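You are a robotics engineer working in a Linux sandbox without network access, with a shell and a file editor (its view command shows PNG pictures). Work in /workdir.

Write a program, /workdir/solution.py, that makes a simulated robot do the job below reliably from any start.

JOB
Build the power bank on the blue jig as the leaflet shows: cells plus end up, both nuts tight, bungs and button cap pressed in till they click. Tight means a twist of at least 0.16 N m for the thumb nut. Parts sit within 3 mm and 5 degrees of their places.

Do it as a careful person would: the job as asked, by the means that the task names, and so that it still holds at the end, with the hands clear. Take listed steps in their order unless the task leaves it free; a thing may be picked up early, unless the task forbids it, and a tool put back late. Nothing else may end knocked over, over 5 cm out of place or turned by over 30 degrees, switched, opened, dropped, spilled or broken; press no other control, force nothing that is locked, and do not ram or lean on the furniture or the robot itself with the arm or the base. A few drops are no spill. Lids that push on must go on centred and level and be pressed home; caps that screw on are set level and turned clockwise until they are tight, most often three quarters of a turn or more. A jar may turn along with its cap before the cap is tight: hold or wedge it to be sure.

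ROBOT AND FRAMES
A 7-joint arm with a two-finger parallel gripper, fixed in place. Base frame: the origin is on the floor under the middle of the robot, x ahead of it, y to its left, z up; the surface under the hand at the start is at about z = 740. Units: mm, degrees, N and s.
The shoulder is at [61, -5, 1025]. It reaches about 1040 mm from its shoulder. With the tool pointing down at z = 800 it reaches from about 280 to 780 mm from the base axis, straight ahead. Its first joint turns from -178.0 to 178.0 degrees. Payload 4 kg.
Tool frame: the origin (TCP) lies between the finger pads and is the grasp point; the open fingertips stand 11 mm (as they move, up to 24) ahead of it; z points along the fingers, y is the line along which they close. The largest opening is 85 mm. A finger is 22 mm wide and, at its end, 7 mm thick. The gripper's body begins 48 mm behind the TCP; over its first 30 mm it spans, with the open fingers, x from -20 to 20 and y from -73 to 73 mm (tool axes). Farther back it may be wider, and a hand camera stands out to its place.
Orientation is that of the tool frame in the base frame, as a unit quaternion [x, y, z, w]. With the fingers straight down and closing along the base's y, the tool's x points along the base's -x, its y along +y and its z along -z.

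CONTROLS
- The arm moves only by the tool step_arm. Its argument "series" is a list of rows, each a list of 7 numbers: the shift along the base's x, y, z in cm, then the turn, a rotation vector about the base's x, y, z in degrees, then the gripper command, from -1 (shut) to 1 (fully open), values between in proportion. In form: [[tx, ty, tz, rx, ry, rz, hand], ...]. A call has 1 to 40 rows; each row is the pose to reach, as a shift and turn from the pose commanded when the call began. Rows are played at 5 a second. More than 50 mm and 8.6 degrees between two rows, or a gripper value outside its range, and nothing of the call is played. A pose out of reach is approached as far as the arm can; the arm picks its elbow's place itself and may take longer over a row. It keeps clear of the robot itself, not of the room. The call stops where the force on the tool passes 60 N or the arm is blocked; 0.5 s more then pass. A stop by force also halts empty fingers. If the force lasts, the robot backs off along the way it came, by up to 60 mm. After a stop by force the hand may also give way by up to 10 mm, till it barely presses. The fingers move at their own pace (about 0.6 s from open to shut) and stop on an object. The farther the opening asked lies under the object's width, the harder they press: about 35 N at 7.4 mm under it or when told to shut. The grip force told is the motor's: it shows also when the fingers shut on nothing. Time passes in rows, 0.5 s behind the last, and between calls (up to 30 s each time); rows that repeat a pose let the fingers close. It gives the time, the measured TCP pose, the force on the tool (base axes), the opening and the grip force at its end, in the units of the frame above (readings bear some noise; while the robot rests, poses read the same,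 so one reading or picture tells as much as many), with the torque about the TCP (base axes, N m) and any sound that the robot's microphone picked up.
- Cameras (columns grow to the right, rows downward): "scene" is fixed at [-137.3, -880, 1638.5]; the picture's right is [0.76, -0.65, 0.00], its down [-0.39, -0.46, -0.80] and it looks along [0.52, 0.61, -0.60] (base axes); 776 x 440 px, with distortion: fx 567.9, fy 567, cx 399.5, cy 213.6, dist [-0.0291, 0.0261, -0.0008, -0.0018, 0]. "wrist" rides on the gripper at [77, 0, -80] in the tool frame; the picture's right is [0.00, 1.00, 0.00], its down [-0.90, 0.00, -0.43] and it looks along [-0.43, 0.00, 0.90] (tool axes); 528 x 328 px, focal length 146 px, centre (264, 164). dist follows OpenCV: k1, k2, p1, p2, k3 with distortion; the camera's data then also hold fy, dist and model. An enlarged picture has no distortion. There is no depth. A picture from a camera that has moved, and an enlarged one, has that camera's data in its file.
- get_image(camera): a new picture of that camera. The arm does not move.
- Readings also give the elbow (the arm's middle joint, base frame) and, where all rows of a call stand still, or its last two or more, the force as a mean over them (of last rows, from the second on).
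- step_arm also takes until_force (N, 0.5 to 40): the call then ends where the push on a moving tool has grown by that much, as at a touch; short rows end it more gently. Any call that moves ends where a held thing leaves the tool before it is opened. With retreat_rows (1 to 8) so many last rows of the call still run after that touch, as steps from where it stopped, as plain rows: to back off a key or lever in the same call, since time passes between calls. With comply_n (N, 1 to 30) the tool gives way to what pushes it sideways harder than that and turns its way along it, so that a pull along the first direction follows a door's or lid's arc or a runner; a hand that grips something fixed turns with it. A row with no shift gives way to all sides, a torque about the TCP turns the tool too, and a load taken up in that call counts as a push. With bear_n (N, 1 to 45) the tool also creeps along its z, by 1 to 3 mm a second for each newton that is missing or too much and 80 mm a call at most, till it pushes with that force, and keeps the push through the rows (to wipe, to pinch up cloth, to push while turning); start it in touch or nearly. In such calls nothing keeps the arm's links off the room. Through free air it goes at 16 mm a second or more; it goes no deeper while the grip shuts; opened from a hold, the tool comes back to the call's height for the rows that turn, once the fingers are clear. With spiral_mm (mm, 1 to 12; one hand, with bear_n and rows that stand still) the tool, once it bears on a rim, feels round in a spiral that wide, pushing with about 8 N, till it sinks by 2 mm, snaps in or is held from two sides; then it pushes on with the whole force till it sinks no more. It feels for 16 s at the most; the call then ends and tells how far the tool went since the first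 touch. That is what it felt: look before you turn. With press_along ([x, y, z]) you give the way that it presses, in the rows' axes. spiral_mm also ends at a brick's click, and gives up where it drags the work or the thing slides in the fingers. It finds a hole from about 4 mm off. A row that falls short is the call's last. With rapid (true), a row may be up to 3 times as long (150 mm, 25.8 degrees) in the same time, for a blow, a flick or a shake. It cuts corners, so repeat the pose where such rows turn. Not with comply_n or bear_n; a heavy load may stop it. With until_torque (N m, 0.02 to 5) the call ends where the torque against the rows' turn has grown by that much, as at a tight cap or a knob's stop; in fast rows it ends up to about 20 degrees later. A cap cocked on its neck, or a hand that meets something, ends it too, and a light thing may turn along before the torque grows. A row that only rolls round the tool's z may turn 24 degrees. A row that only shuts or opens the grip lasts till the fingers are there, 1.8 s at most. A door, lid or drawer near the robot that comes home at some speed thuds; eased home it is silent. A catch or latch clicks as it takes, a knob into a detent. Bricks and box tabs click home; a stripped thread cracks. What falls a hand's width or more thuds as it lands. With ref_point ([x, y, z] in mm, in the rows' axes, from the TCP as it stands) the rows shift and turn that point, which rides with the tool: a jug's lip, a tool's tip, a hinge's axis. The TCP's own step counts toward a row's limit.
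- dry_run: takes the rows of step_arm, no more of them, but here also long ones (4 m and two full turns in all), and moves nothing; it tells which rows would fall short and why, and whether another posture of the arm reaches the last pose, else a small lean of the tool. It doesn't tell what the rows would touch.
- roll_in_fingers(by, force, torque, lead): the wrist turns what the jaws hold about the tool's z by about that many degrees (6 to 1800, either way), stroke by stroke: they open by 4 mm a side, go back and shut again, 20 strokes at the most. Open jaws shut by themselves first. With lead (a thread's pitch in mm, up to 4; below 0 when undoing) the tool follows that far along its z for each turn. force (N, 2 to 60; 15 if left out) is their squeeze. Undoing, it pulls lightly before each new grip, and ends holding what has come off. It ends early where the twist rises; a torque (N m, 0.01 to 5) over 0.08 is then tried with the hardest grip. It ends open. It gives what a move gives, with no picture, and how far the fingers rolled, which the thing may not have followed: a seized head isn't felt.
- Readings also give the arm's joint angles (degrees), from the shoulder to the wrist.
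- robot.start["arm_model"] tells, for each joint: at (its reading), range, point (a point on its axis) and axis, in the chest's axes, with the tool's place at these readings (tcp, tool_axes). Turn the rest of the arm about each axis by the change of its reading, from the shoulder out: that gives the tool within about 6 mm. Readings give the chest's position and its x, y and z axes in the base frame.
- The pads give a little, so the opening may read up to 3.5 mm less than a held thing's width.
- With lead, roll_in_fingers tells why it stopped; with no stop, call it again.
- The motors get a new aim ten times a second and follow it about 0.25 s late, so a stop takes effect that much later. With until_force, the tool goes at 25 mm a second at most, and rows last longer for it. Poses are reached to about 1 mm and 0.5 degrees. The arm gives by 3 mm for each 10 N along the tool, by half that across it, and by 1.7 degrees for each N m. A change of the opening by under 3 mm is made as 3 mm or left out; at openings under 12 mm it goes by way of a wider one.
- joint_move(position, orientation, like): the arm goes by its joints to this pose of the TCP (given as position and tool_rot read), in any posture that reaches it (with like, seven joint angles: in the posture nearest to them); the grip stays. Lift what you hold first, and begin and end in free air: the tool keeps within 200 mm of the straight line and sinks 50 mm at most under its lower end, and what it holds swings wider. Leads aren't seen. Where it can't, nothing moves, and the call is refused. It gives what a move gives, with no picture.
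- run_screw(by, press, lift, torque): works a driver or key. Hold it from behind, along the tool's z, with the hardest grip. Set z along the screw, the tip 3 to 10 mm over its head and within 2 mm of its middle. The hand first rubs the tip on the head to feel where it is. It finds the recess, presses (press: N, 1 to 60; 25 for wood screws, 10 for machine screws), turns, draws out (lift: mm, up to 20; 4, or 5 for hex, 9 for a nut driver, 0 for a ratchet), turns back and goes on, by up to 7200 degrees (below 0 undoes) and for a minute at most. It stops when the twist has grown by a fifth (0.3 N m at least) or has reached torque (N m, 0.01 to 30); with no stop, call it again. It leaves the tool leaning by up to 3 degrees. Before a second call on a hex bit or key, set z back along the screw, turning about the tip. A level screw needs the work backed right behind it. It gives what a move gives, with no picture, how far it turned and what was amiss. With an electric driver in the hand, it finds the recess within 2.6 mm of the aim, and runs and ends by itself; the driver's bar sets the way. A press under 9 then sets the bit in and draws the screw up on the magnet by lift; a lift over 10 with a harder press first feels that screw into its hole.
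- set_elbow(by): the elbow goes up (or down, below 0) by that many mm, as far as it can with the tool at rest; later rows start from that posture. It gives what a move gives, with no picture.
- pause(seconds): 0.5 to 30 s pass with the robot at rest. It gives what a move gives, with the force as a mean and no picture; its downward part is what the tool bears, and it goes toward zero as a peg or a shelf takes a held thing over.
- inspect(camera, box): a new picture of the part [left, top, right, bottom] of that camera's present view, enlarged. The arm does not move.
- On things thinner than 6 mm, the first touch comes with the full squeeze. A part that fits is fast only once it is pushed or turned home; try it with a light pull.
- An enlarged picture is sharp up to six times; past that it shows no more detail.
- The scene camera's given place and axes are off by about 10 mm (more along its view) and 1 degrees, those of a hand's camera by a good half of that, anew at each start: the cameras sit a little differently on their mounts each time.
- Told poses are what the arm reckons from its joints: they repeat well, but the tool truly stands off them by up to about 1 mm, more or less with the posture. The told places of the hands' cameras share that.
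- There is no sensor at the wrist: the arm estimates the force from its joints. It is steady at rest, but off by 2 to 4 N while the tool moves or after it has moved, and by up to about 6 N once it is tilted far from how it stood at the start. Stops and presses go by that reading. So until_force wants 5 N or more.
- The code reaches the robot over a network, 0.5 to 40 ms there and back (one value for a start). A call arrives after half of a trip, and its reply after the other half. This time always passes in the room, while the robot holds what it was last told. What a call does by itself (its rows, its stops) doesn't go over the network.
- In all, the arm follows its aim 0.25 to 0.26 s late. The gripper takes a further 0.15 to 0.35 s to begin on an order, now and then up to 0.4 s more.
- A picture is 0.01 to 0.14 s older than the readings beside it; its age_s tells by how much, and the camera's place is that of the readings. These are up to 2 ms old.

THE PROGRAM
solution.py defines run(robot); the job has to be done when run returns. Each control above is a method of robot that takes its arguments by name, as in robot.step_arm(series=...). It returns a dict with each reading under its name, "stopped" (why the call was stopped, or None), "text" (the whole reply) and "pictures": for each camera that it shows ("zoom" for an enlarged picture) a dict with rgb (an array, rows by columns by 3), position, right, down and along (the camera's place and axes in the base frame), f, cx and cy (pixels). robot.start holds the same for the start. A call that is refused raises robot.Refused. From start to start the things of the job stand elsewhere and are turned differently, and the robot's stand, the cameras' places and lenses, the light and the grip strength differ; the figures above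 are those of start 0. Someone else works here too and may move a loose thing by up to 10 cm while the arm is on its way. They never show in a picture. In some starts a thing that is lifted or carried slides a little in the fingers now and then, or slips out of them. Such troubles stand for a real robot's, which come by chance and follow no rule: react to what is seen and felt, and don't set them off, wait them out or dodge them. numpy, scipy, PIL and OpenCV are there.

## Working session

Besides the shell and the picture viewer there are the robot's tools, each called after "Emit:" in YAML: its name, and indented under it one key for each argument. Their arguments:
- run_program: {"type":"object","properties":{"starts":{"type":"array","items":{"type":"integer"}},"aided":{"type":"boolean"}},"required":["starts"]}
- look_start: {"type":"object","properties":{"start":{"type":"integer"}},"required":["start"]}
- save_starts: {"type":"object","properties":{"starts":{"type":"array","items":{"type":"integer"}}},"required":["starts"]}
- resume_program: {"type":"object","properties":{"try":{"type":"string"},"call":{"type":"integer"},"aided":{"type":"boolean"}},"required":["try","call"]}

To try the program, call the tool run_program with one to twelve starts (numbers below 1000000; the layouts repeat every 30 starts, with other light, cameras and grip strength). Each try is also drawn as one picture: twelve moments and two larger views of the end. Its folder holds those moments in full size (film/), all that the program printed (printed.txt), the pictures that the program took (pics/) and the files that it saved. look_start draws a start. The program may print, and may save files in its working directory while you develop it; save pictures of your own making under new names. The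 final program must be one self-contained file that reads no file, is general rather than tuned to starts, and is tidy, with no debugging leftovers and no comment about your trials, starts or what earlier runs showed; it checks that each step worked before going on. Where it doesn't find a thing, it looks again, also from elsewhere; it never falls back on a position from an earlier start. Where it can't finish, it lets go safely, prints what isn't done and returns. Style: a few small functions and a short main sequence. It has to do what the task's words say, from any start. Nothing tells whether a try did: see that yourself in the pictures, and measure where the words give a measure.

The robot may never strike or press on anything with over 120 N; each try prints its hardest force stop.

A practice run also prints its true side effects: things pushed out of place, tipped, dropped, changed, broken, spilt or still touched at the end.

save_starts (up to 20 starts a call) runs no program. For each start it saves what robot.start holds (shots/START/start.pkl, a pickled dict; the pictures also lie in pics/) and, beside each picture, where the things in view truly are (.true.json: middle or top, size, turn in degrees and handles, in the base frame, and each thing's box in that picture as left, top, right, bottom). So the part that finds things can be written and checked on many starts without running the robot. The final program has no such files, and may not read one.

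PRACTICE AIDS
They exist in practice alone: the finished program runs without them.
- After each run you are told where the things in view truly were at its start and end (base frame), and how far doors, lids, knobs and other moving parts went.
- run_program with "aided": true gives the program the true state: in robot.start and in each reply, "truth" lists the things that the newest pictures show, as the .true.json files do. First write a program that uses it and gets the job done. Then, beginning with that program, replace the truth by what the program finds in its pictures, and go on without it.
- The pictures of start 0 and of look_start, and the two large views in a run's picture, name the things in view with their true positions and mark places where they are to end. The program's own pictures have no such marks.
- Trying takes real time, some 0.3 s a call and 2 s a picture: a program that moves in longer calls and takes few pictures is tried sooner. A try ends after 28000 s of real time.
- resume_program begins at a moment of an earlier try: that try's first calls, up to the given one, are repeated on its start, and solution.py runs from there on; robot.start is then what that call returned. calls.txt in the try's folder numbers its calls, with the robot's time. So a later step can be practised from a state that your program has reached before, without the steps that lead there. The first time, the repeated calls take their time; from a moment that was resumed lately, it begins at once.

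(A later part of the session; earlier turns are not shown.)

```bash
cd /workdir && ls && wc -l src/*.py && cat src/00_head.py src/05_dbg.py src/10_geom.py src/20_arm.py
```

```text
__pycache__
build.py
collect.py
core.py
crop.py
dev_solution.py
devlog.py
ds.py
ed.py
exp.py
fixck.py
jl.py
lg.py
meas.py
ml.py
mont.py
off.py
old
pics
resume.py
resume.txt
runs
shots
solution.py
src
st.py
start0
stress.py
t1.py
t2.py
t_cal.py
t_cal2.py
t_disc.py
t_elbow.py
t_fing.py
t_fing2.py
t_flip.py
t_ik.py
t_meas.py
t_plan.py
t_res.py
t_show.py
t_slide.py
t_slips.py
t_tumble.py
tr.py
tt.sh
vs.py
   24 src/00_head.py
    1 src/05_dbg.py
   77 src/10_geom.py
  208 src/20_arm.py
  193 src/25_kinds.py
  172 src/30_view.py
  194 src/40_find.py
  217 src/50_bench.py
  160 src/60_plan.py
  305 src/70_work.py
 1551 total
"""Builds the power bank on its jig.

The hand camera surveys the table, and models of the parts are fitted to the edges in its
pictures. Each part is looked at closely, taken with a grip that suits both its spot and its
seat, measured in the hand, put in by feel and checked. Units: mm, degrees and N; poses are
4 x 4 matrices in the base frame.
"""
from contextlib import contextmanager, suppress
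from copy import copy
from dataclasses import dataclass, field
from functools import lru_cache
from itertools import islice, product

import cv2
import numpy as np
from numpy.linalg import inv, norm
from scipy.spatial import ConvexHull
from scipy.spatial.transform import Rotation


class Trouble(Exception):
    """A step did not work."""


from devlog import say, show, desc, checkpoint  # DBG
# ---------------------------------------------------------------- geometry

UP = np.array([0.0, 0.0, 1.0])


def frame(place=(0, 0, 0), turn=(0, 0, 0)):
    """A pose from a place and a rotation vector."""
    pose = np.eye(4)
    pose[:3, :3] = Rotation.from_rotvec(turn, degrees=True).as_matrix()
    pose[:3, 3] = place
    return pose


def carry(pose, points):
    return np.asarray(points, float) @ pose[:3, :3].T + pose[:3, 3]


def nudged(pose, shift=(0, 0, 0), turn=(0, 0, 0)):
    """The pose shifted, and turned about its own origin, both in the base's axes."""
    out = frame(pose[:3, 3] + shift, turn)
    out[:3, :3] = out[:3, :3] @ pose[:3, :3]
    return out


def turn_between(start, end):
    return Rotation.from_matrix(end[:3, :3] @ start[:3, :3].T).as_rotvec(degrees=True)


def shift_between(start, end):
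    return end[:3, 3] - start[:3, 3]


def blend(start, end, share):
    return nudged(start, share * shift_between(start, end), share * turn_between(start, end))


def heading(vector):
    return np.degrees(np.arctan2(vector[..., 1], vector[..., 0]))


def wrapped(degrees):
    return (degrees + 180) % 360 - 180


def angle(a, b):
    return np.degrees(np.arccos(np.clip(a @ b / norm(a) / norm(b), -1, 1)))


def ring(length, width, radius, z, x=0.0, y=0.0):
    """A level rectangle with rounded corners."""
    quarter = np.repeat(np.arange(4), 7)
    a = (quarter + np.tile(np.linspace(0, 1, 7), 4)) * np.pi / 2
    centres = np.array([(1, 1), (-1, 1), (-1, -1), (1, -1)])[quarter] * (
        length / 2 - radius, width / 2 - radius)
    return np.c_[centres + radius * np.c_[np.cos(a), np.sin(a)] + (x, y), np.full(28, z)]


def circle(diameter, z, x=0.0, y=0.0):
    return ring(diameter, diameter, diameter / 2, z, x, y)


def block(length, width, radius, low, high, x=0.0, y=0.0, bevel=0.0):
    """The corners of a convex body with a rounded footprint and bevelled rims."""
    inner = (length - 2 * bevel, width - 2 * bevel, max(radius - bevel, 0))
    return np.vstack([ring(*inner, low, x, y), ring(length, width, radius, low + bevel, x, y),
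                      ring(length, width, radius, high - bevel, x, y), ring(*inner, high, x, y)])


def faces(solid):
    """The planes that bound a convex body."""
    return np.unique(ConvexHull(solid).equations.round(5), axis=0)


def drum(diameter, low, high, x=0.0, y=0.0, bevel=0.0):
    return block(diameter, diameter, diameter / 2, low, high, x, y, bevel)


# ---------------------------------------------------------------- the arm

SHOULDER = np.array([60.0, 0.0, 1025.0])
UPPER_ARM, FOREARM, WRIST_TO_TCP = 420.8, 314.3, 310.0
WIDEST = 85.0


def tool_pose(place, yaw, lean=0.0):
    """Fingers down, the camera's side heading `yaw`, the fingers leaning to that side."""
    return frame(place, (0, 0, yaw)) @ frame(turn=(180, 0, 0)) @ frame(turn=(0, lean, 0))


def bearing(place):
    return heading(place - SHOULDER)


def twist(tool):
    """How far the camera's side is turned from facing away from the robot."""
    return wrapped(heading(tool[..., :3, 1]) + 90 - bearing(tool[..., :3, 3]))


def wrist(tool):
    return tool[..., :3, 3] - WRIST_TO_TCP * tool[..., :3, 2] - SHOULDER


def posture(tools):
    """The joint angles for each pose, with the elbow straight up and the forearm least rolled."""
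    at = wrist(tools)
    reach = ((at ** 2).sum(-1) - UPPER_ARM ** 2 - FOREARM ** 2) / (2 * UPPER_ARM * FOREARM)
    base, elbow = np.arctan2(at[..., 1], at[..., 0]), np.arccos(reach.clip(-1, 1))
    shoulder = (np.arctan2(norm(at[..., :2], axis=-1), at[..., 2])
                - np.arctan2(FOREARM * np.sin(elbow), UPPER_ARM + FOREARM * np.cos(elbow)))
    forearm = Rotation.from_euler("ZY", np.stack([base, shoulder + elbow], -1)).as_matrix()
    hand = (tools[..., :3, :3].swapaxes(-1, -2) @ forearm).T
    side = np.copysign(1, hand[0, 2])
    return np.degrees([base, shoulder, 0 * base, elbow, -np.arctan2(side * hand[1, 2], side * hand[0, 2]),
                       side * np.arccos(hand[2, 2].clip(-1, 1)),
                       np.arctan2(side * hand[2, 1], side * hand[2, 0])])


def tool_at(joints):
    """The tool's pose at these joint angles."""
    pose = frame(SHOULDER, UP * joints[0])
    for bend, length, roll in zip(joints[1::2], (UPPER_ARM, FOREARM, WRIST_TO_TCP), joints[2::2]):
        pose = pose @ frame(turn=(0, bend, 0)) @ frame(UP * length, -UP * roll)
    return pose @ frame(turn=UP * 180)


def strain(tools):
    """How near each pose is to the arm's limits: 0 is easy, 1 and more is out of reach."""
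    at, (*_, elbow, _, bend, spin) = wrist(tools), abs(posture(tools))
    return np.max([(norm(at + 40 * UP, axis=-1) - 675) / 40, (220 - norm(at[..., :2], axis=-1)) / 100,
                   (elbow - 130) / 10, (bend - 95) / 15, (30 - bend) / 20, (spin - 120) / 50],
                  axis=0).clip(0)


def reachable(tool, out=np.inf):
    """The pose moved toward the robot or away from it, as little as brings it within the arm's
    limits and no farther out than `out`."""
    place, shifts = (tool[:3, 3] - SHOULDER) * (1, 1, 0), np.array(sorted(range(-500, 201, 2), key=abs))
    poses = np.repeat(tool[None], len(shifts), 0)
    poses[:, :3, 3] += shifts[:, None] * place / norm(place)
    elbow, _, bend = abs(posture(poses)[3:6])
    return poses[np.argmax((elbow > 26) & (elbow < 142) & (bend < 112) & (norm(place) + shifts < out))]


def climb(tool, points, level, far):
    """Poses that take these points in the tool frame up to `level`; for a far way, also
    in from the table's far side."""
    rises = np.linspace(0, max(0, level - carry(tool, points)[:, 2].min()), 4)[1:]
    poses = [reachable(nudged(tool, UP * rise)) for rise in rises]
    return poses + [reachable(poses[-1], 630)] * bool(far)


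def fingertips(opening):
    """How far the fingertips stand ahead of the TCP."""
    return np.sqrt(57.15 ** 2 - (opening / 2 - 6) ** 2) - 32.55


def hand_boxes(opening):
    """The hand as boxes in the tool frame, each by its least and greatest corner."""
    half, tip = opening / 2, fingertips(opening)
    finger = [((-11, half, tip - 38), (11, half + 7, tip)),
              ((-8, half + 7, tip - 38), (8, half + 14, tip - 5)),
              ((-14, half, tip - 52), (14, half + 30, tip - 36)),
              ((-19, 0.5 * half + 3, -90), (19, 64 + 0.22 * half, tip - 48))]
    pairs = [box for (x0, y0, z0), (x1, y1, z1) in finger
             for box in (((x0, y0, z0), (x1, y1, z1)), ((x0, -y1, z0), (x1, -y0, z1)))]
    body = [((-20, -42, -100), (20, 42, -48)), ((-45, -45, -350), (45, 45, -100)),
            ((62, -15, -120), (99, 15, -81)), ((-53, -20, -130), (-20, 20, -84)),
            ((35, -8, -135), (62, 8, -105)), ((35, -48, -180), (82, 48, -135))]
    return np.array(pairs + body, float)


@lru_cache
def hand_points(*openings):
    """Points all over the hand at these openings, those of the fingers first."""
    points = []
    for k, boxes in enumerate(zip(*map(hand_boxes, openings))):
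        for low, high in np.unique(boxes, axis=0):
            counts = ((high - low) / (3.5 if k < 4 else 4.8 if low[2] > -200 else 14)).astype(int) + 2
            grid = np.array(list(product(*map(np.linspace, low, high, counts))))
            points.append(grid[(np.isclose(grid, low) | np.isclose(grid, high)).any(1)])
    return np.vstack(points).astype(np.float32)


class Arm:
    """Moves the robot by absolute poses and keeps its latest readings."""

    def __init__(self, robot):
        self.robot, self.asked, self.sounds = robot, WIDEST, []
        self.note(robot.start)

    def note(self, reply, aim=None):
        """Takes over the readings; `aim` is the pose commanded, where that is known."""
        self.reply, self.opening = reply, reply["opening"]
        self.sounds += [reply.get("heard")]
        self.pose = frame(reply["position"],
                          Rotation.from_quat(reply["tool_rot"]).as_rotvec(degrees=True))
        lost = aim is None or norm(shift_between(aim, self.pose)) > 1.2
        self.aim = self.pose if lost else blend(aim, self.pose, 0.25)
        return reply

    @property
    def gripping(self):
        return self.opening > self.asked + min(1 + self.asked, 3)

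    def near(self, pose):
        return norm(shift_between(pose, self.pose)) < 5 and norm(turn_between(pose, self.pose)) < 3

    def move(self, *poses, opening=None, step=40.0, rest=1, **stops):
        """Goes through the poses in straight rows, until it falls short or is stopped;
        returns why it was stopped."""
        self.asked = self.asked if opening is None else float(np.clip(opening, 0, WIDEST))
        path = [self.aim]
        for pose in poses:
            start = path[-1]
            count = int(max(norm(shift_between(start, pose)) / step,
                            norm(turn_between(start, pose)) / 8) + 0.999)
            path += [blend(start, pose, (k + 1) / count) for k in range(count)]
        path = path[1:] + path[-1:] * max(rest, len(path) == 1)
        start, size = self.aim, 40 if stops else 20
        for first in range(0, len(path), size):
            part = path[first:first + size]
            rows = [[*(shift_between(start, pose) / 10), *turn_between(start, pose),
                     2 * self.asked / WIDEST - 1] for pose in part]
            reply = self.robot.step_arm(series=np.array(rows).tolist(), **stops)
            start = part[-1]
            self.note(reply, None if reply["stopped"] else start)
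            if reply["stopped"] or not self.near(start):
                return reply["stopped"]

    def go(self, *poses, **options):
        """A move through free air."""
        if self.move(*poses, **options):
            raise Trouble(self.reply["stopped"].split(";")[0])

    def travel(self, goal, points, level, opening=None):
        """Goes to a pose while these points of the hand and its load pass above `level`.
        If the arm doesn't get there, or only in a contorted way, it takes a fresh posture."""
        for last in (False, True):
            rise, fall = (climb(pose, points, level, norm(shift_between(self.aim, goal)[:2]) > 150)
                          for pose in (self.aim, goal))
            self.go(*rise, *self.arc(rise[-1], fall[-1]), *fall[::-1], goal, opening=opening)
            if last or self.near(goal) and abs(self.reply["joint angles"] - posture(goal)).max() < 50:
                return self.near(goal)
            say("astray", self.reply["joint angles"], posture(goal), shift_between(goal, self.pose))  # DBG
            self.go(*climb(self.aim, points, level + 30, True))
            with suppress(self.robot.Refused):
                self.unwind(climb(goal, points, level + 30, True)[-1], points, level + 30)

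    def arc(self, *ends):
        """Poses from one to another that lead round the robot's base and don't wind up the wrist."""
        polar = np.array([(bearing(pose[:3, 3]), norm((pose[:3, 3] - SHOULDER)[:2]), pose[2, 3],
                           twist(pose)) for pose in ends])
        last_joint = self.reply["joint angles"][-1]
        polar[0, 3] = last_joint + wrapped(polar[0, 3] - last_joint)
        tilts = [frame(turn=(0, 0, -around - turned)) @ pose
                 for pose, (around, _, _, turned) in zip(ends, polar)]
        for share in np.linspace(0, 1, int(abs(polar[1] - polar[0])[[0, 3]].max() / 15) + 2):
            around, out, z, turned = polar[0] + share * (polar[1] - polar[0])
            pose = frame(turn=(0, 0, around + turned)) @ blend(*tilts, share)
            pose[:3, 3] = carry(frame(SHOULDER * (1, 1, 0), (0, 0, around)), (out, 0, z))
            yield reachable(pose)

    def unwind(self, goal, points, level):
        """Goes by the joints, bit by bit, to the best posture for a pose high in the air."""
        start, end = np.array(self.reply["joint angles"]), posture(goal)
        count = int(max(abs(end - start) / (40, 30, 40, 30, 40, 30, 150))) + 1
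        for joints in np.linspace(start, end, count + 1)[1:]:
            pose = climb(tool_at(joints), points, level, True)[-1]
            self.note(self.robot.joint_move(
                position=pose[:3, 3].tolist(), like=joints.tolist(),
                orientation=Rotation.from_matrix(pose[:3, :3]).as_quat().tolist()))
            if self.reply["stopped"]:
                raise Trouble(self.reply["stopped"].split(";")[0])

    def lower(self, tool, *heights, force=6):
        """Lowers the tool by feel through these heights above a pose, slowly near each of them;
        returns the height at which it ended."""
        path = {round(height + near, 1) for height in heights for near in range(-2, 3)
                if heights[-1] <= height + near < self.aim[2, 3] - tool[2, 3] - 0.5}
        self.move(*(nudged(tool, UP * height) for height in sorted(path, reverse=True)),
                  step=4, until_force=force)
        say("lower", heights, "end", shift_between(tool, self.pose), bool(self.reply["stopped"]), self.reply["wrist_force"], self.reply["wrist_torque"], self.opening)  # DBG
        return self.pose[2, 3] - tool[2, 3]
```

```bash
cd /workdir && cat src/25_kinds.py src/30_view.py
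```

```text
# ---------------------------------------------------------------- what the things look like

def tinted(hue, least, most=2.0):
    """Rates pixels by their hue and saturation, where the table counts as white."""
    def rate(rgb):
        red, green, blue = cv2.split(rgb)
        strength, shade = cv2.cartToPolar(red - (green + blue) / 2, 0.866 * (green - blue))
        strength /= cv2.max(cv2.max(red, green), blue) + 0.1
        return (np.clip(2 - abs(wrapped(np.degrees(shade) - hue)) / 18, 0, 1)
                * np.clip(np.minimum(strength / least - 0.5, 3 - 2 * strength / most), 0, 1))
    return rate


def dark(rgb):
    return np.clip((0.55 - cv2.max(rgb[..., 0], cv2.max(rgb[..., 1], rgb[..., 2]))) / 0.25, 0, 1)


def pale(rgb):
    return 4 * np.log(rgb[..., 1] + 0.1) - 3 * GREY(rgb)


def circles(diameter, z, *places):
    return [circle(diameter, z, x) for x in places or (0,)]


def both_ends(height, *rings):
    """The rings on top, and the same on the underside."""
    return [*rings, *((points * (1, 1, -1) + (0, 0, height))[::-1] for points in rings)]


ON_SIDE, ON_END, OVER = (90, 0, 0), (0, 90, 0), (180, 0, 0)


@dataclass(eq=False)
class Kind:
    """A model whose origin is the middle of its underside, with x along its length."""
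    name: str
    colour: object                             # rates pixels; None for bare steel
    bodies: list                               # convex bodies that make its silhouette
    marks: list = field(default_factory=list)  # flat outlines, seen where they run anticlockwise, or bodies
    holes: list = field(default_factory=list)  # marks that are darker within
    extras: list = field(default_factory=list)  # more bodies, that only stand in the way
    count: int = 1
    period: int = 180    # it looks the same after this turn about z; 0 if it is round
    flips: bool = False    # either end may be up
    loose: bool = True
    tumbles: tuple = ()  # the turns that lay it on the other sides that it can rest on
    floors: tuple = ()   # the heights at which other things rest on it
    grip: tuple = (0, 0, 0)  # the width to grip, and from what height to what height
    badge: object = None     # points that lack its colour on the top side only

    def __post_init__(self):
        self.corners, self.hull = np.vstack(self.bodies), np.vstack(self.bodies + self.extras * self.loose)
        self.size = np.ptp(self.corners, axis=0).tolist()
        self.middle = (self.corners.min(0) + self.corners.max(0)) / 2
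        self.flip = frame(self.middle, OVER) @ frame(-self.middle)

    def twins(self):
        """The turns about its middle that leave it the same."""
        return np.array([frame(turn=UP * spin) @ flip for flip in (np.eye(4), self.flip)[:1 + self.flips]
                         for spin in range(0, 360, self.period or 15)])

    def resting(self, turn):
        """Its pose when it is turned so and touches a level floor, its middle over the origin."""
        points, middle = carry(frame(turn=turn), self.hull), carry(frame(turn=turn), self.middle)
        return frame((-middle[0], -middle[1], -points[:, 2].min()), turn)

    def rests(self, leaning=False):
        """The ways it can rest or lean on a level floor, each with its period about the vertical."""
        if leaning:
            return [(self.resting(carry(frame(turn=UP * way), (tilt, 0, 0))), 360) for tilt in range(
                20, 90 if self.flips else 170, 25) for way in range(0, self.period or 1, 45)]
        return [(self.resting(turn), self.period if max(turn) % 180 == 0 else 180 if self.flips else 360)
                for turn in ((0, 0, 0), *self.tumbles)]


RODS = (-69, 69)
STEEL = [drum(5, 24, 120, x) for x in RODS]
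POCKETS = (-52.5, -31.5, -10.5, 10.5, 31.5, 52.5)
SLOTS, PORT = (-32, 32), 7.2  # where the board's ports are, and how wide
BLUE, GREY = tinted(219, 0.25), tinted(220, 0.06, 0.22)
SOCKETS = [block(23.5, 15.5, 0, 8, 16, 116.5, -75), block(23.5, 15.5, 0, 8, 16, 116.5, -25),
           drum(16.5, 8, 16, 116.5, 25)]
SLOPE = frame(turn=(120, 0, 0))  # the leaflet leans back; it is known by its blue panel

JIG = Kind("jig", BLUE, [block(209.2, 84.5, 0, 0, 12)], loose=False, floors=(12,),
           marks=[ring(209.2, 84.5, 0, 12), *(ring(5.4, 43.6, 0, 19.7, x) for x in (-82.1, 82.1)),
                  *(ring(29.8, 5.4, 0, 19.7, x, y) for x in (-64.6, 64.6) for y in (-19.1, 19.1)),
                  *(circle(7.6, 13.8, x, y) for x in (-95.9, 95.9) for y in (-33.4, 33.4))],
           extras=[block(36, 44, 0, 12, 21, x) for x in (-67, 67)])
TRAY = Kind("tray", GREY, [block(300, 206, 0, 0, 8)], period=360, loose=False, floors=(8, 16),
            marks=[body[-28:] for body in SOCKETS],
            holes=[ring(13, 5.6, 0, 16, 116.5, -75), ring(13, 5.6, 0, 16, 116.5, -25),
                   circle(7.4, 16, 116.5, 25)],
            extras=SOCKETS + [drum(4, 8, 13, 60, y) for y in (-75, -25, 25, 75)]
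            + [block(8, 16, 0, 8, 16, x, y) for x in (-113, -17) for y in (-65, 0, 65)])
RACK = Kind("rack", GREY, [block(200, 100, 3, 0, 25)], loose=False, floors=(8, 25))
LEAFLET = Kind("leaflet", BLUE, [carry(SLOPE, block(150, 60.3, 0, 0, 0.2, 0, 45))], period=360,
               loose=False, extras=[carry(SLOPE, block(420, 30, 0, 0, 40, 118, up))
                                    for up in range(15, 300, 30)])
CRADLE = Kind("cradle", dark, [block(158, 32, 3, 0, 10), block(152, 26, 2, 10, 24)],
              marks=circles(18.9, 24, *POCKETS) + STEEL, extras=STEEL,
              grip=(26, 11, 24), tumbles=[(97, 0, 0)])
CELL = Kind("cell", tinted(258, 0.16), [drum(18.2, 0, 64.5, bevel=0.7)], count=6, period=0,
            marks=[circle(15.4, 64.6), circle(7.8, 65)], grip=(18.3, 0, 64.5),
            tumbles=[ON_SIDE, OVER], badge=circle(11.5, 64.5))
PILLAR = Kind("pillar", tinted(42, 0.3), [drum(11.6, 0, 46, bevel=0.6)], count=2, period=0,
              holes=both_ends(46, circle(6, 46)), flips=True, grip=(11.6, 0, 46), tumbles=[ON_SIDE])
BAR = Kind("contact bar", tinted(3, 0.22), [block(150, 24, 2, 0, 9)],
           marks=both_ends(9, *circles(6.2, 9, *RODS)), grip=(24, 0, 9), tumbles=[OVER, ON_SIDE],
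           badge=np.vstack(circles(2, 9, *POCKETS)))
SPACER = Kind("spacer", pale, [drum(11.7, 0, 9, bevel=0.4)], count=2, period=0, flips=True,
              marks=both_ends(9, circle(11, 9)), holes=both_ends(9, circle(6, 9)),
              grip=(11.7, 0, 9), tumbles=[ON_SIDE])
BOARD = Kind("board", tinted(148, 0.14), [block(150, 24, 1, 0, 1.8)],
             marks=both_ends(1.8, *circles(6.1, 1.8, *RODS)), grip=(24, 0, 1.8), tumbles=[OVER, (130, 0, 0)],
             extras=[block(36, 8, 0, 1.8, 9), *(block(14.6, PORT - 4, 0, 1.8, 12, x) for x in SLOTS)],
             badge=np.vstack(circles(3, 1.8, -52, *SLOTS, 52, -15, 15)))
SLEEVE = Kind("sleeve", tinted(23, 0.3), [block(158, 32, 2.8, 0, 91)], flips=True,
              marks=both_ends(91, ring(154, 28, 1, 91)), grip=(32, 0, 91), tumbles=[ON_SIDE])
LID = Kind("lid", dark, [block(158, 32, 3, 0, 8)], grip=(32, 0, 8), tumbles=[ON_SIDE], flips=True,
           marks=both_ends(8, *circles(6.1, 8, *RODS), circle(7.4, 8),
                           *(ring(13.2, 5.6, 0, 8, x) for x in SLOTS)))
NUT = Kind("thumb nut", None, [drum(22.4, 0, 12, bevel=0.8)], count=2, period=0,
           marks=both_ends(12, circle(20.8, 12)), holes=both_ends(12, circle(5.5, 12)),
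           grip=(22.4, 0, 12), tumbles=[ON_SIDE])
CAP = Kind("button cap", tinted(54, 0.3), [drum(14, 6, 16.4, bevel=1.2), drum(6.9, 0, 7)],
           marks=[circle(11.6, 16.4), circle(6.9, 0)[::-1]], period=0, grip=(14, 6, 16.4),
           tumbles=[ON_SIDE, OVER])
BUNG = Kind("bung", BLUE, [block(19, 12, 1.8, 7, 16, bevel=0.9), block(12.5, 4.7, 0, 0, 8)],
            marks=[ring(12.5, 4.7, 0, 0)[::-1]], count=2, grip=(12, 7, 16),
            tumbles=[ON_SIDE, ON_END, OVER])
FLAT = (BAR, BOARD, LID)
FINGERS = Kind("fingers", None, [carry(frame((0, y, -7.9), (90, 0, 0)), block(21.9, 38.6, 4.5, -3.25, 3.25))
                                 for y in (-46.1, 46.1)])
ROD = Kind("rod", None, [drum(5, 100, 120, bevel=0.9)], period=0)


@dataclass(eq=False)
class Thing:
    kind: Kind
    pose: np.ndarray
    score: float = 0.0
    seated: bool = False
    held: np.ndarray = None  # its pose in the tool frame while it is in the hand

    @property
    def middle(self):
        return carry(self.pose, self.kind.middle)

    @property
    def bottom(self):
        return carry(self.pose, self.kind.hull)[:, 2].min()

    @property
    def top(self):
        return carry(self.pose, self.kind.corners)[:, 2].max()

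    def gap(self, point):
        """How far a point lies beside the thing, seen from above; below 0 if it lies within."""
        outline = ConvexHull(carry(self.pose, self.kind.corners)[:, :2]).equations
        return max(outline @ (*point[:2], 1))

    def matches(self, pose):
        """Whether it is at this pose, or looks so."""
        return any(norm(shift_between(self.pose @ twin, pose)) < 2.5 and norm(turn_between(self.pose @ twin, pose)) < 9
                   for twin in self.kind.twins())

    def levelled(self):
        """The thing turned about its middle onto the side that is nearest to facing down."""
        up = self.pose[2, :3]
        sides = np.vstack([np.eye(3), [up * (1, 1, 0) / (norm(up[:2]) + 1e-9) * (not self.kind.period)]])
        side = max([*sides, *-sides], key=lambda side: side @ up)
        turn = Rotation.align_vectors([UP], [self.pose[:3, :3] @ side])[0].as_rotvec(degrees=True)
        return Thing(self.kind, nudged(self.pose @ frame(self.kind.middle), turn=turn) @ frame(-self.kind.middle))

    def shifts(self):
        """The thing, and if it is long also shifted along itself, where a fit may settle apart."""
        return [Thing(self.kind, self.pose @ frame((x, 0, 0)))
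                for x in ((0, -6, 6, -21, 21, -42, 42) if self.kind.size[0] > 100 else (0,))]

    def tilts(self):
        """The thing, which is long, tipped in various ways on the floor that it rests on."""
        along, bottom = self.pose[:3, 0], self.bottom
        for roll, pitch in product((0, -12, 12, -28, 28), (0, -7, 7, -16, 16)):
            turn = roll * along + pitch * np.cross(UP, along)
            thing = Thing(self.kind, frame(self.middle, turn) @ frame(-self.middle) @ self.pose)
            yield Thing(self.kind, nudged(thing.pose, UP * (bottom - thing.bottom)))

    def solids(self):
        return [carry(self.pose, body) for body in self.kind.bodies + self.kind.extras]


# ---------------------------------------------------------------- the hand camera

MOUNT = np.array([[0, -0.90286, -0.42993, 77], [1, 0, 0, 0],
                  [0, -0.42993, 0.90286, -80], [0, 0, 0, 1]])
FOCAL, PICTURE = 145.6, np.array([528.0, 328.0])
RIM, MARK, HOLE = range(3)


class Camera:
    """The hand camera, with its place on the hand and the colour that it gives the table."""

    def __init__(self, arm):
        self.arm, self.mount, self.white = arm, MOUNT, np.ones(3, np.float32)

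    def look(self, point, width):
        """An enlarged picture that is about `width` mm wide at the point."""
        x, y, z = carry(inv(self.arm.pose @ self.mount), point)
        half = PICTURE / 2 * np.clip(width * FOCAL / z / PICTURE[0], 1 / 7, 1)
        middle = np.clip(PICTURE / 2 + FOCAL * np.array([x, y]) / z, half, PICTURE - half)
        box = np.r_[middle - half, middle + half].tolist()
        reply = self.arm.robot.inspect(camera="wrist", box=box)
        return View(self, reply["pictures"]["zoom"])

    def station(self, point, distance, turned=0, lean=0, aside=0):
        """A tool pose within reach that has the point in clear view, that far ahead and aside."""
        poses = []
        for more in range(-60, 51, 5):
            pose = tool_pose(point, bearing(point) + turned, lean)
            outward = frame(turn=(0, 0, bearing(point)))[:3, 1]
            pose = nudged(pose, turn=-more * outward) @ frame((-70, aside, 80 - distance))
            poses.append((strain(pose) + abs(more) / 100, pose))
        return min(poses, key=lambda pair: pair[0])[1]


class View:
    """A picture with the pose of the tool that took it."""

    def __init__(self, camera, picture):
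        self.camera, self.tones = camera, {}
        self.focal, self.centre = picture["f"], np.array([picture["cx"], picture["cy"]]) - 0.5
        self.rgb = cv2.GaussianBlur(picture["rgb"].astype(np.float32), (0, 0), 0.8)
        axes = np.array([picture["right"], picture["down"], picture["along"]]).T
        self.tool = frame(camera.arm.pose[:3, 3],
                          Rotation.from_matrix(axes @ MOUNT[:3, :3].T).as_rotvec(degrees=True))
        self.screens = [faces(carry(self.tool, list(product(*box.T))))
                        for box in hand_boxes(camera.arm.opening)[:9]]

    def behind(self, solids):
        """The same view, aware that these solids hide what is behind them."""
        view = copy(self)
        view.screens = self.screens[:9] + [faces(solid) for solid in solids]
        return view

    @property
    def eye(self):
        return self.tool @ self.camera.mount

    def project(self, points):
        seen = carry(inv(self.eye), points)
        return seen[..., :2] / np.maximum(seen[..., 2:], 1) * self.focal + self.centre

    def scale(self, point):
        """Pixels to the mm at a point."""
        return self.focal / max(carry(inv(self.eye), point)[2], 1)

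    def shows(self, points, margin=3):
        """Which of the points are in the picture and not hidden."""
        pixels, eye = self.project(points), self.eye[:3, 3]
        seen = (pixels > margin).all(1) & (pixels < PICTURE - 1 - margin).all(1)
        for planes in self.screens:
            slope = (points - eye) @ planes[:, :3].T + 1e-9
            cut = (0.2 - planes[:, :3] @ eye - planes[:, 3]) / slope
            enter, leave = np.where(slope < 0, cut, 0).max(1), np.where(slope > 0, cut, 1).min(1)
            seen &= enter > np.minimum(leave, 0.99)
        return seen

    def tone(self, kind):
        """How much each pixel has the colour of this kind."""
        if kind.colour not in self.tones:
            blown = ((self.rgb.max(2) > 245) & (self.rgb.min(2) > 185))[..., None]
            self.tones[kind.colour] = kind.colour(np.where(blown, 1.3, self.rgb / self.camera.white))
        return self.tones[kind.colour]

    def outline(self, kind, pose, count):
        """Points on the model's edges, their normals in the picture, and the sorts of edge."""
        loops, rims, eye = [], len(kind.bodies), carry(inv(pose), self.eye[:3, 3])
        for k, points in enumerate(kind.bodies + kind.marks + kind.holes):
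            pixels = self.project(carry(pose, points)).astype(np.float32)
            facing = np.cross(points[7] - points[0], points[14] - points[7])
            if len(points) > 28 or angle(facing, eye - points[0]) < 72:
                hull = cv2.convexHull(pixels, returnPoints=False)[:, 0]
                hull = np.r_[hull, hull[0]]
                steps = np.diff(pixels[hull], axis=0)
                sides = np.maximum(norm(steps, axis=1), 1e-6)
                sort = RIM if k < rims else MARK if k < rims + len(kind.marks) else HOLE
                loops.append((points[hull], pixels[hull[1:]], sides,
                              steps[:, ::-1] * (1, -1) / sides[:, None], sort))
        gap = sum(loop[2].sum() for loop in loops) / count
        found = []
        for k, (points, _, sides, normals, sort) in enumerate(loops):
            ends = np.r_[0, np.cumsum(sides)]
            number = max(int(ends[-1] / gap * (2 if sort == HOLE else 1)), 6)
            along = (np.arange(number) + 0.5) * ends[-1] / number
            side = np.searchsorted(ends, along) - 1
            share = ((along - ends[side]) / sides[side])[:, None]
            spots = points[side] * (1 - share) + points[side + 1] * share
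            keep = np.ones(number, bool)
            for _, corners, _, outward, _ in (loops[:k] + loops[k + 1:rims]) * (sort == RIM):
                offsets = self.project(carry(pose, spots))[:, None] - corners
                keep &= (offsets * outward).sum(2).max(1) > -0.5
            found.append((spots[keep], normals[side][keep], np.full(keep.sum(), sort)))
        return [np.concatenate(column) for column in zip(*found)]

    def edges(self, kind, pose, reach):
        """Pairs points of the model with the picture's edges up to `reach` pixels from them."""
        points, normals, sort = self.outline(kind, pose, 160)
        seen = self.shows(carry(pose, points))
        points, normals, sort = points[seen], normals[seen], sort[seen]
        pixels = self.project(carry(pose, points))
        if not len(points):
            return points, pixels, normals, np.zeros(0)
        offsets = np.arange(-int(2 * reach) - 5, int(2 * reach) + 6) / 2
        line = (pixels[:, None] + offsets[:, None] * normals[:, None]).astype(np.float32)
        colours = sample(self.rgb, line)
        slope = norm(colours[:, 5:-3] - colours[:, 3:-5], axis=2)
        weight = slope / (slope + 0.05 * colours[:, 4:-4].mean(2) + 2)
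        aside = (normals[:, None, ::-1] * (0.75, -0.75)).astype(np.float32)
        across = norm(sample(self.rgb, line + aside) - sample(self.rgb, line - aside), axis=2)
        weight /= 1 + (across[:, 4:-4] / (slope + 1e-3)) ** 2
        weight[sort == HOLE] *= (colours[:, 5:-3] > colours[:, 3:-5]).mean(2)[sort == HOLE]
        if kind.colour:
            tone = sample(self.tone(kind), line)
            weight[sort == RIM] *= np.clip(2 * (tone[:, :-8] - tone[:, 8:]), 0.25, 1)[sort == RIM]
        offsets = offsets[5:-5]
        before, peak, after = slope[:, :-2], slope[:, 1:-1], slope[:, 2:]
        weight = weight[:, 1:-1] * ((peak >= before) & (peak > after))
        best = np.arange(len(points)), np.argmax(
            weight * np.sqrt(peak) * np.exp(-(offsets / reach) ** 2), axis=1)
        fine = (before - after)[best] / np.minimum((before - 2 * peak + after)[best], -1e-6)
        pixels += (offsets[best[1]] + np.clip(fine, -1, 1) / 4)[:, None] * normals
        return points, pixels, normals, weight[best]

    def evidence(self, kind, shrink):
        """For 16 ways of the normal, maps of the edges of each sort."""
        def small(picture):
            return cv2.resize(picture, None, fx=shrink, fy=shrink, interpolation=cv2.INTER_AREA)

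        def slopes(picture):
            return [cv2.Sobel(picture, -1, x, 1 - x) / 8 for x in (1, 0)]

        rgb = small(self.rgb)
        across, down = slopes(rgb / (cv2.blur(rgb.mean(2), (3, 3))[..., None] + 40)
                              * np.float32(0.25) + np.log(rgb + 20) * np.float32(0.75))
        xx, xy, yy = (across * across).sum(2), (across * down).sum(2), (down * down).sum(2)
        strength = np.sqrt(xx + yy)
        tone = slopes(small(self.tone(kind))) if kind.colour else None
        maps = np.zeros((3, 16, *strength.shape), np.float32)
        for way in range(16):
            c, s = np.float32(np.cos(way * np.pi / 8)), np.float32(np.sin(way * np.pi / 8))
            share = (c * c * xx + 2 * c * s * xy + s * s * yy) / (xx + yy + 1e-9)
            edge = share ** 3 * strength / (strength + 0.06)
            gate = np.clip(-6 * (c * tone[0] + s * tone[1]), 0.25, 1) if tone else 1
            rising = c * across[..., 1] + s * down[..., 1] > 0
            for sort, layer in ((RIM, edge * gate), (MARK, edge), (HOLE, edge * rising)):
                maps[sort, way] = cv2.GaussianBlur(layer, (3, 3), 0)
        return np.pad(maps, ((0, 0), (0, 0), (1, 1), (1, 1)), constant_values=0.12)


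def sample(picture, places):
    return cv2.remap(picture, places, None, cv2.INTER_LINEAR, borderMode=cv2.BORDER_REPLICATE)
```

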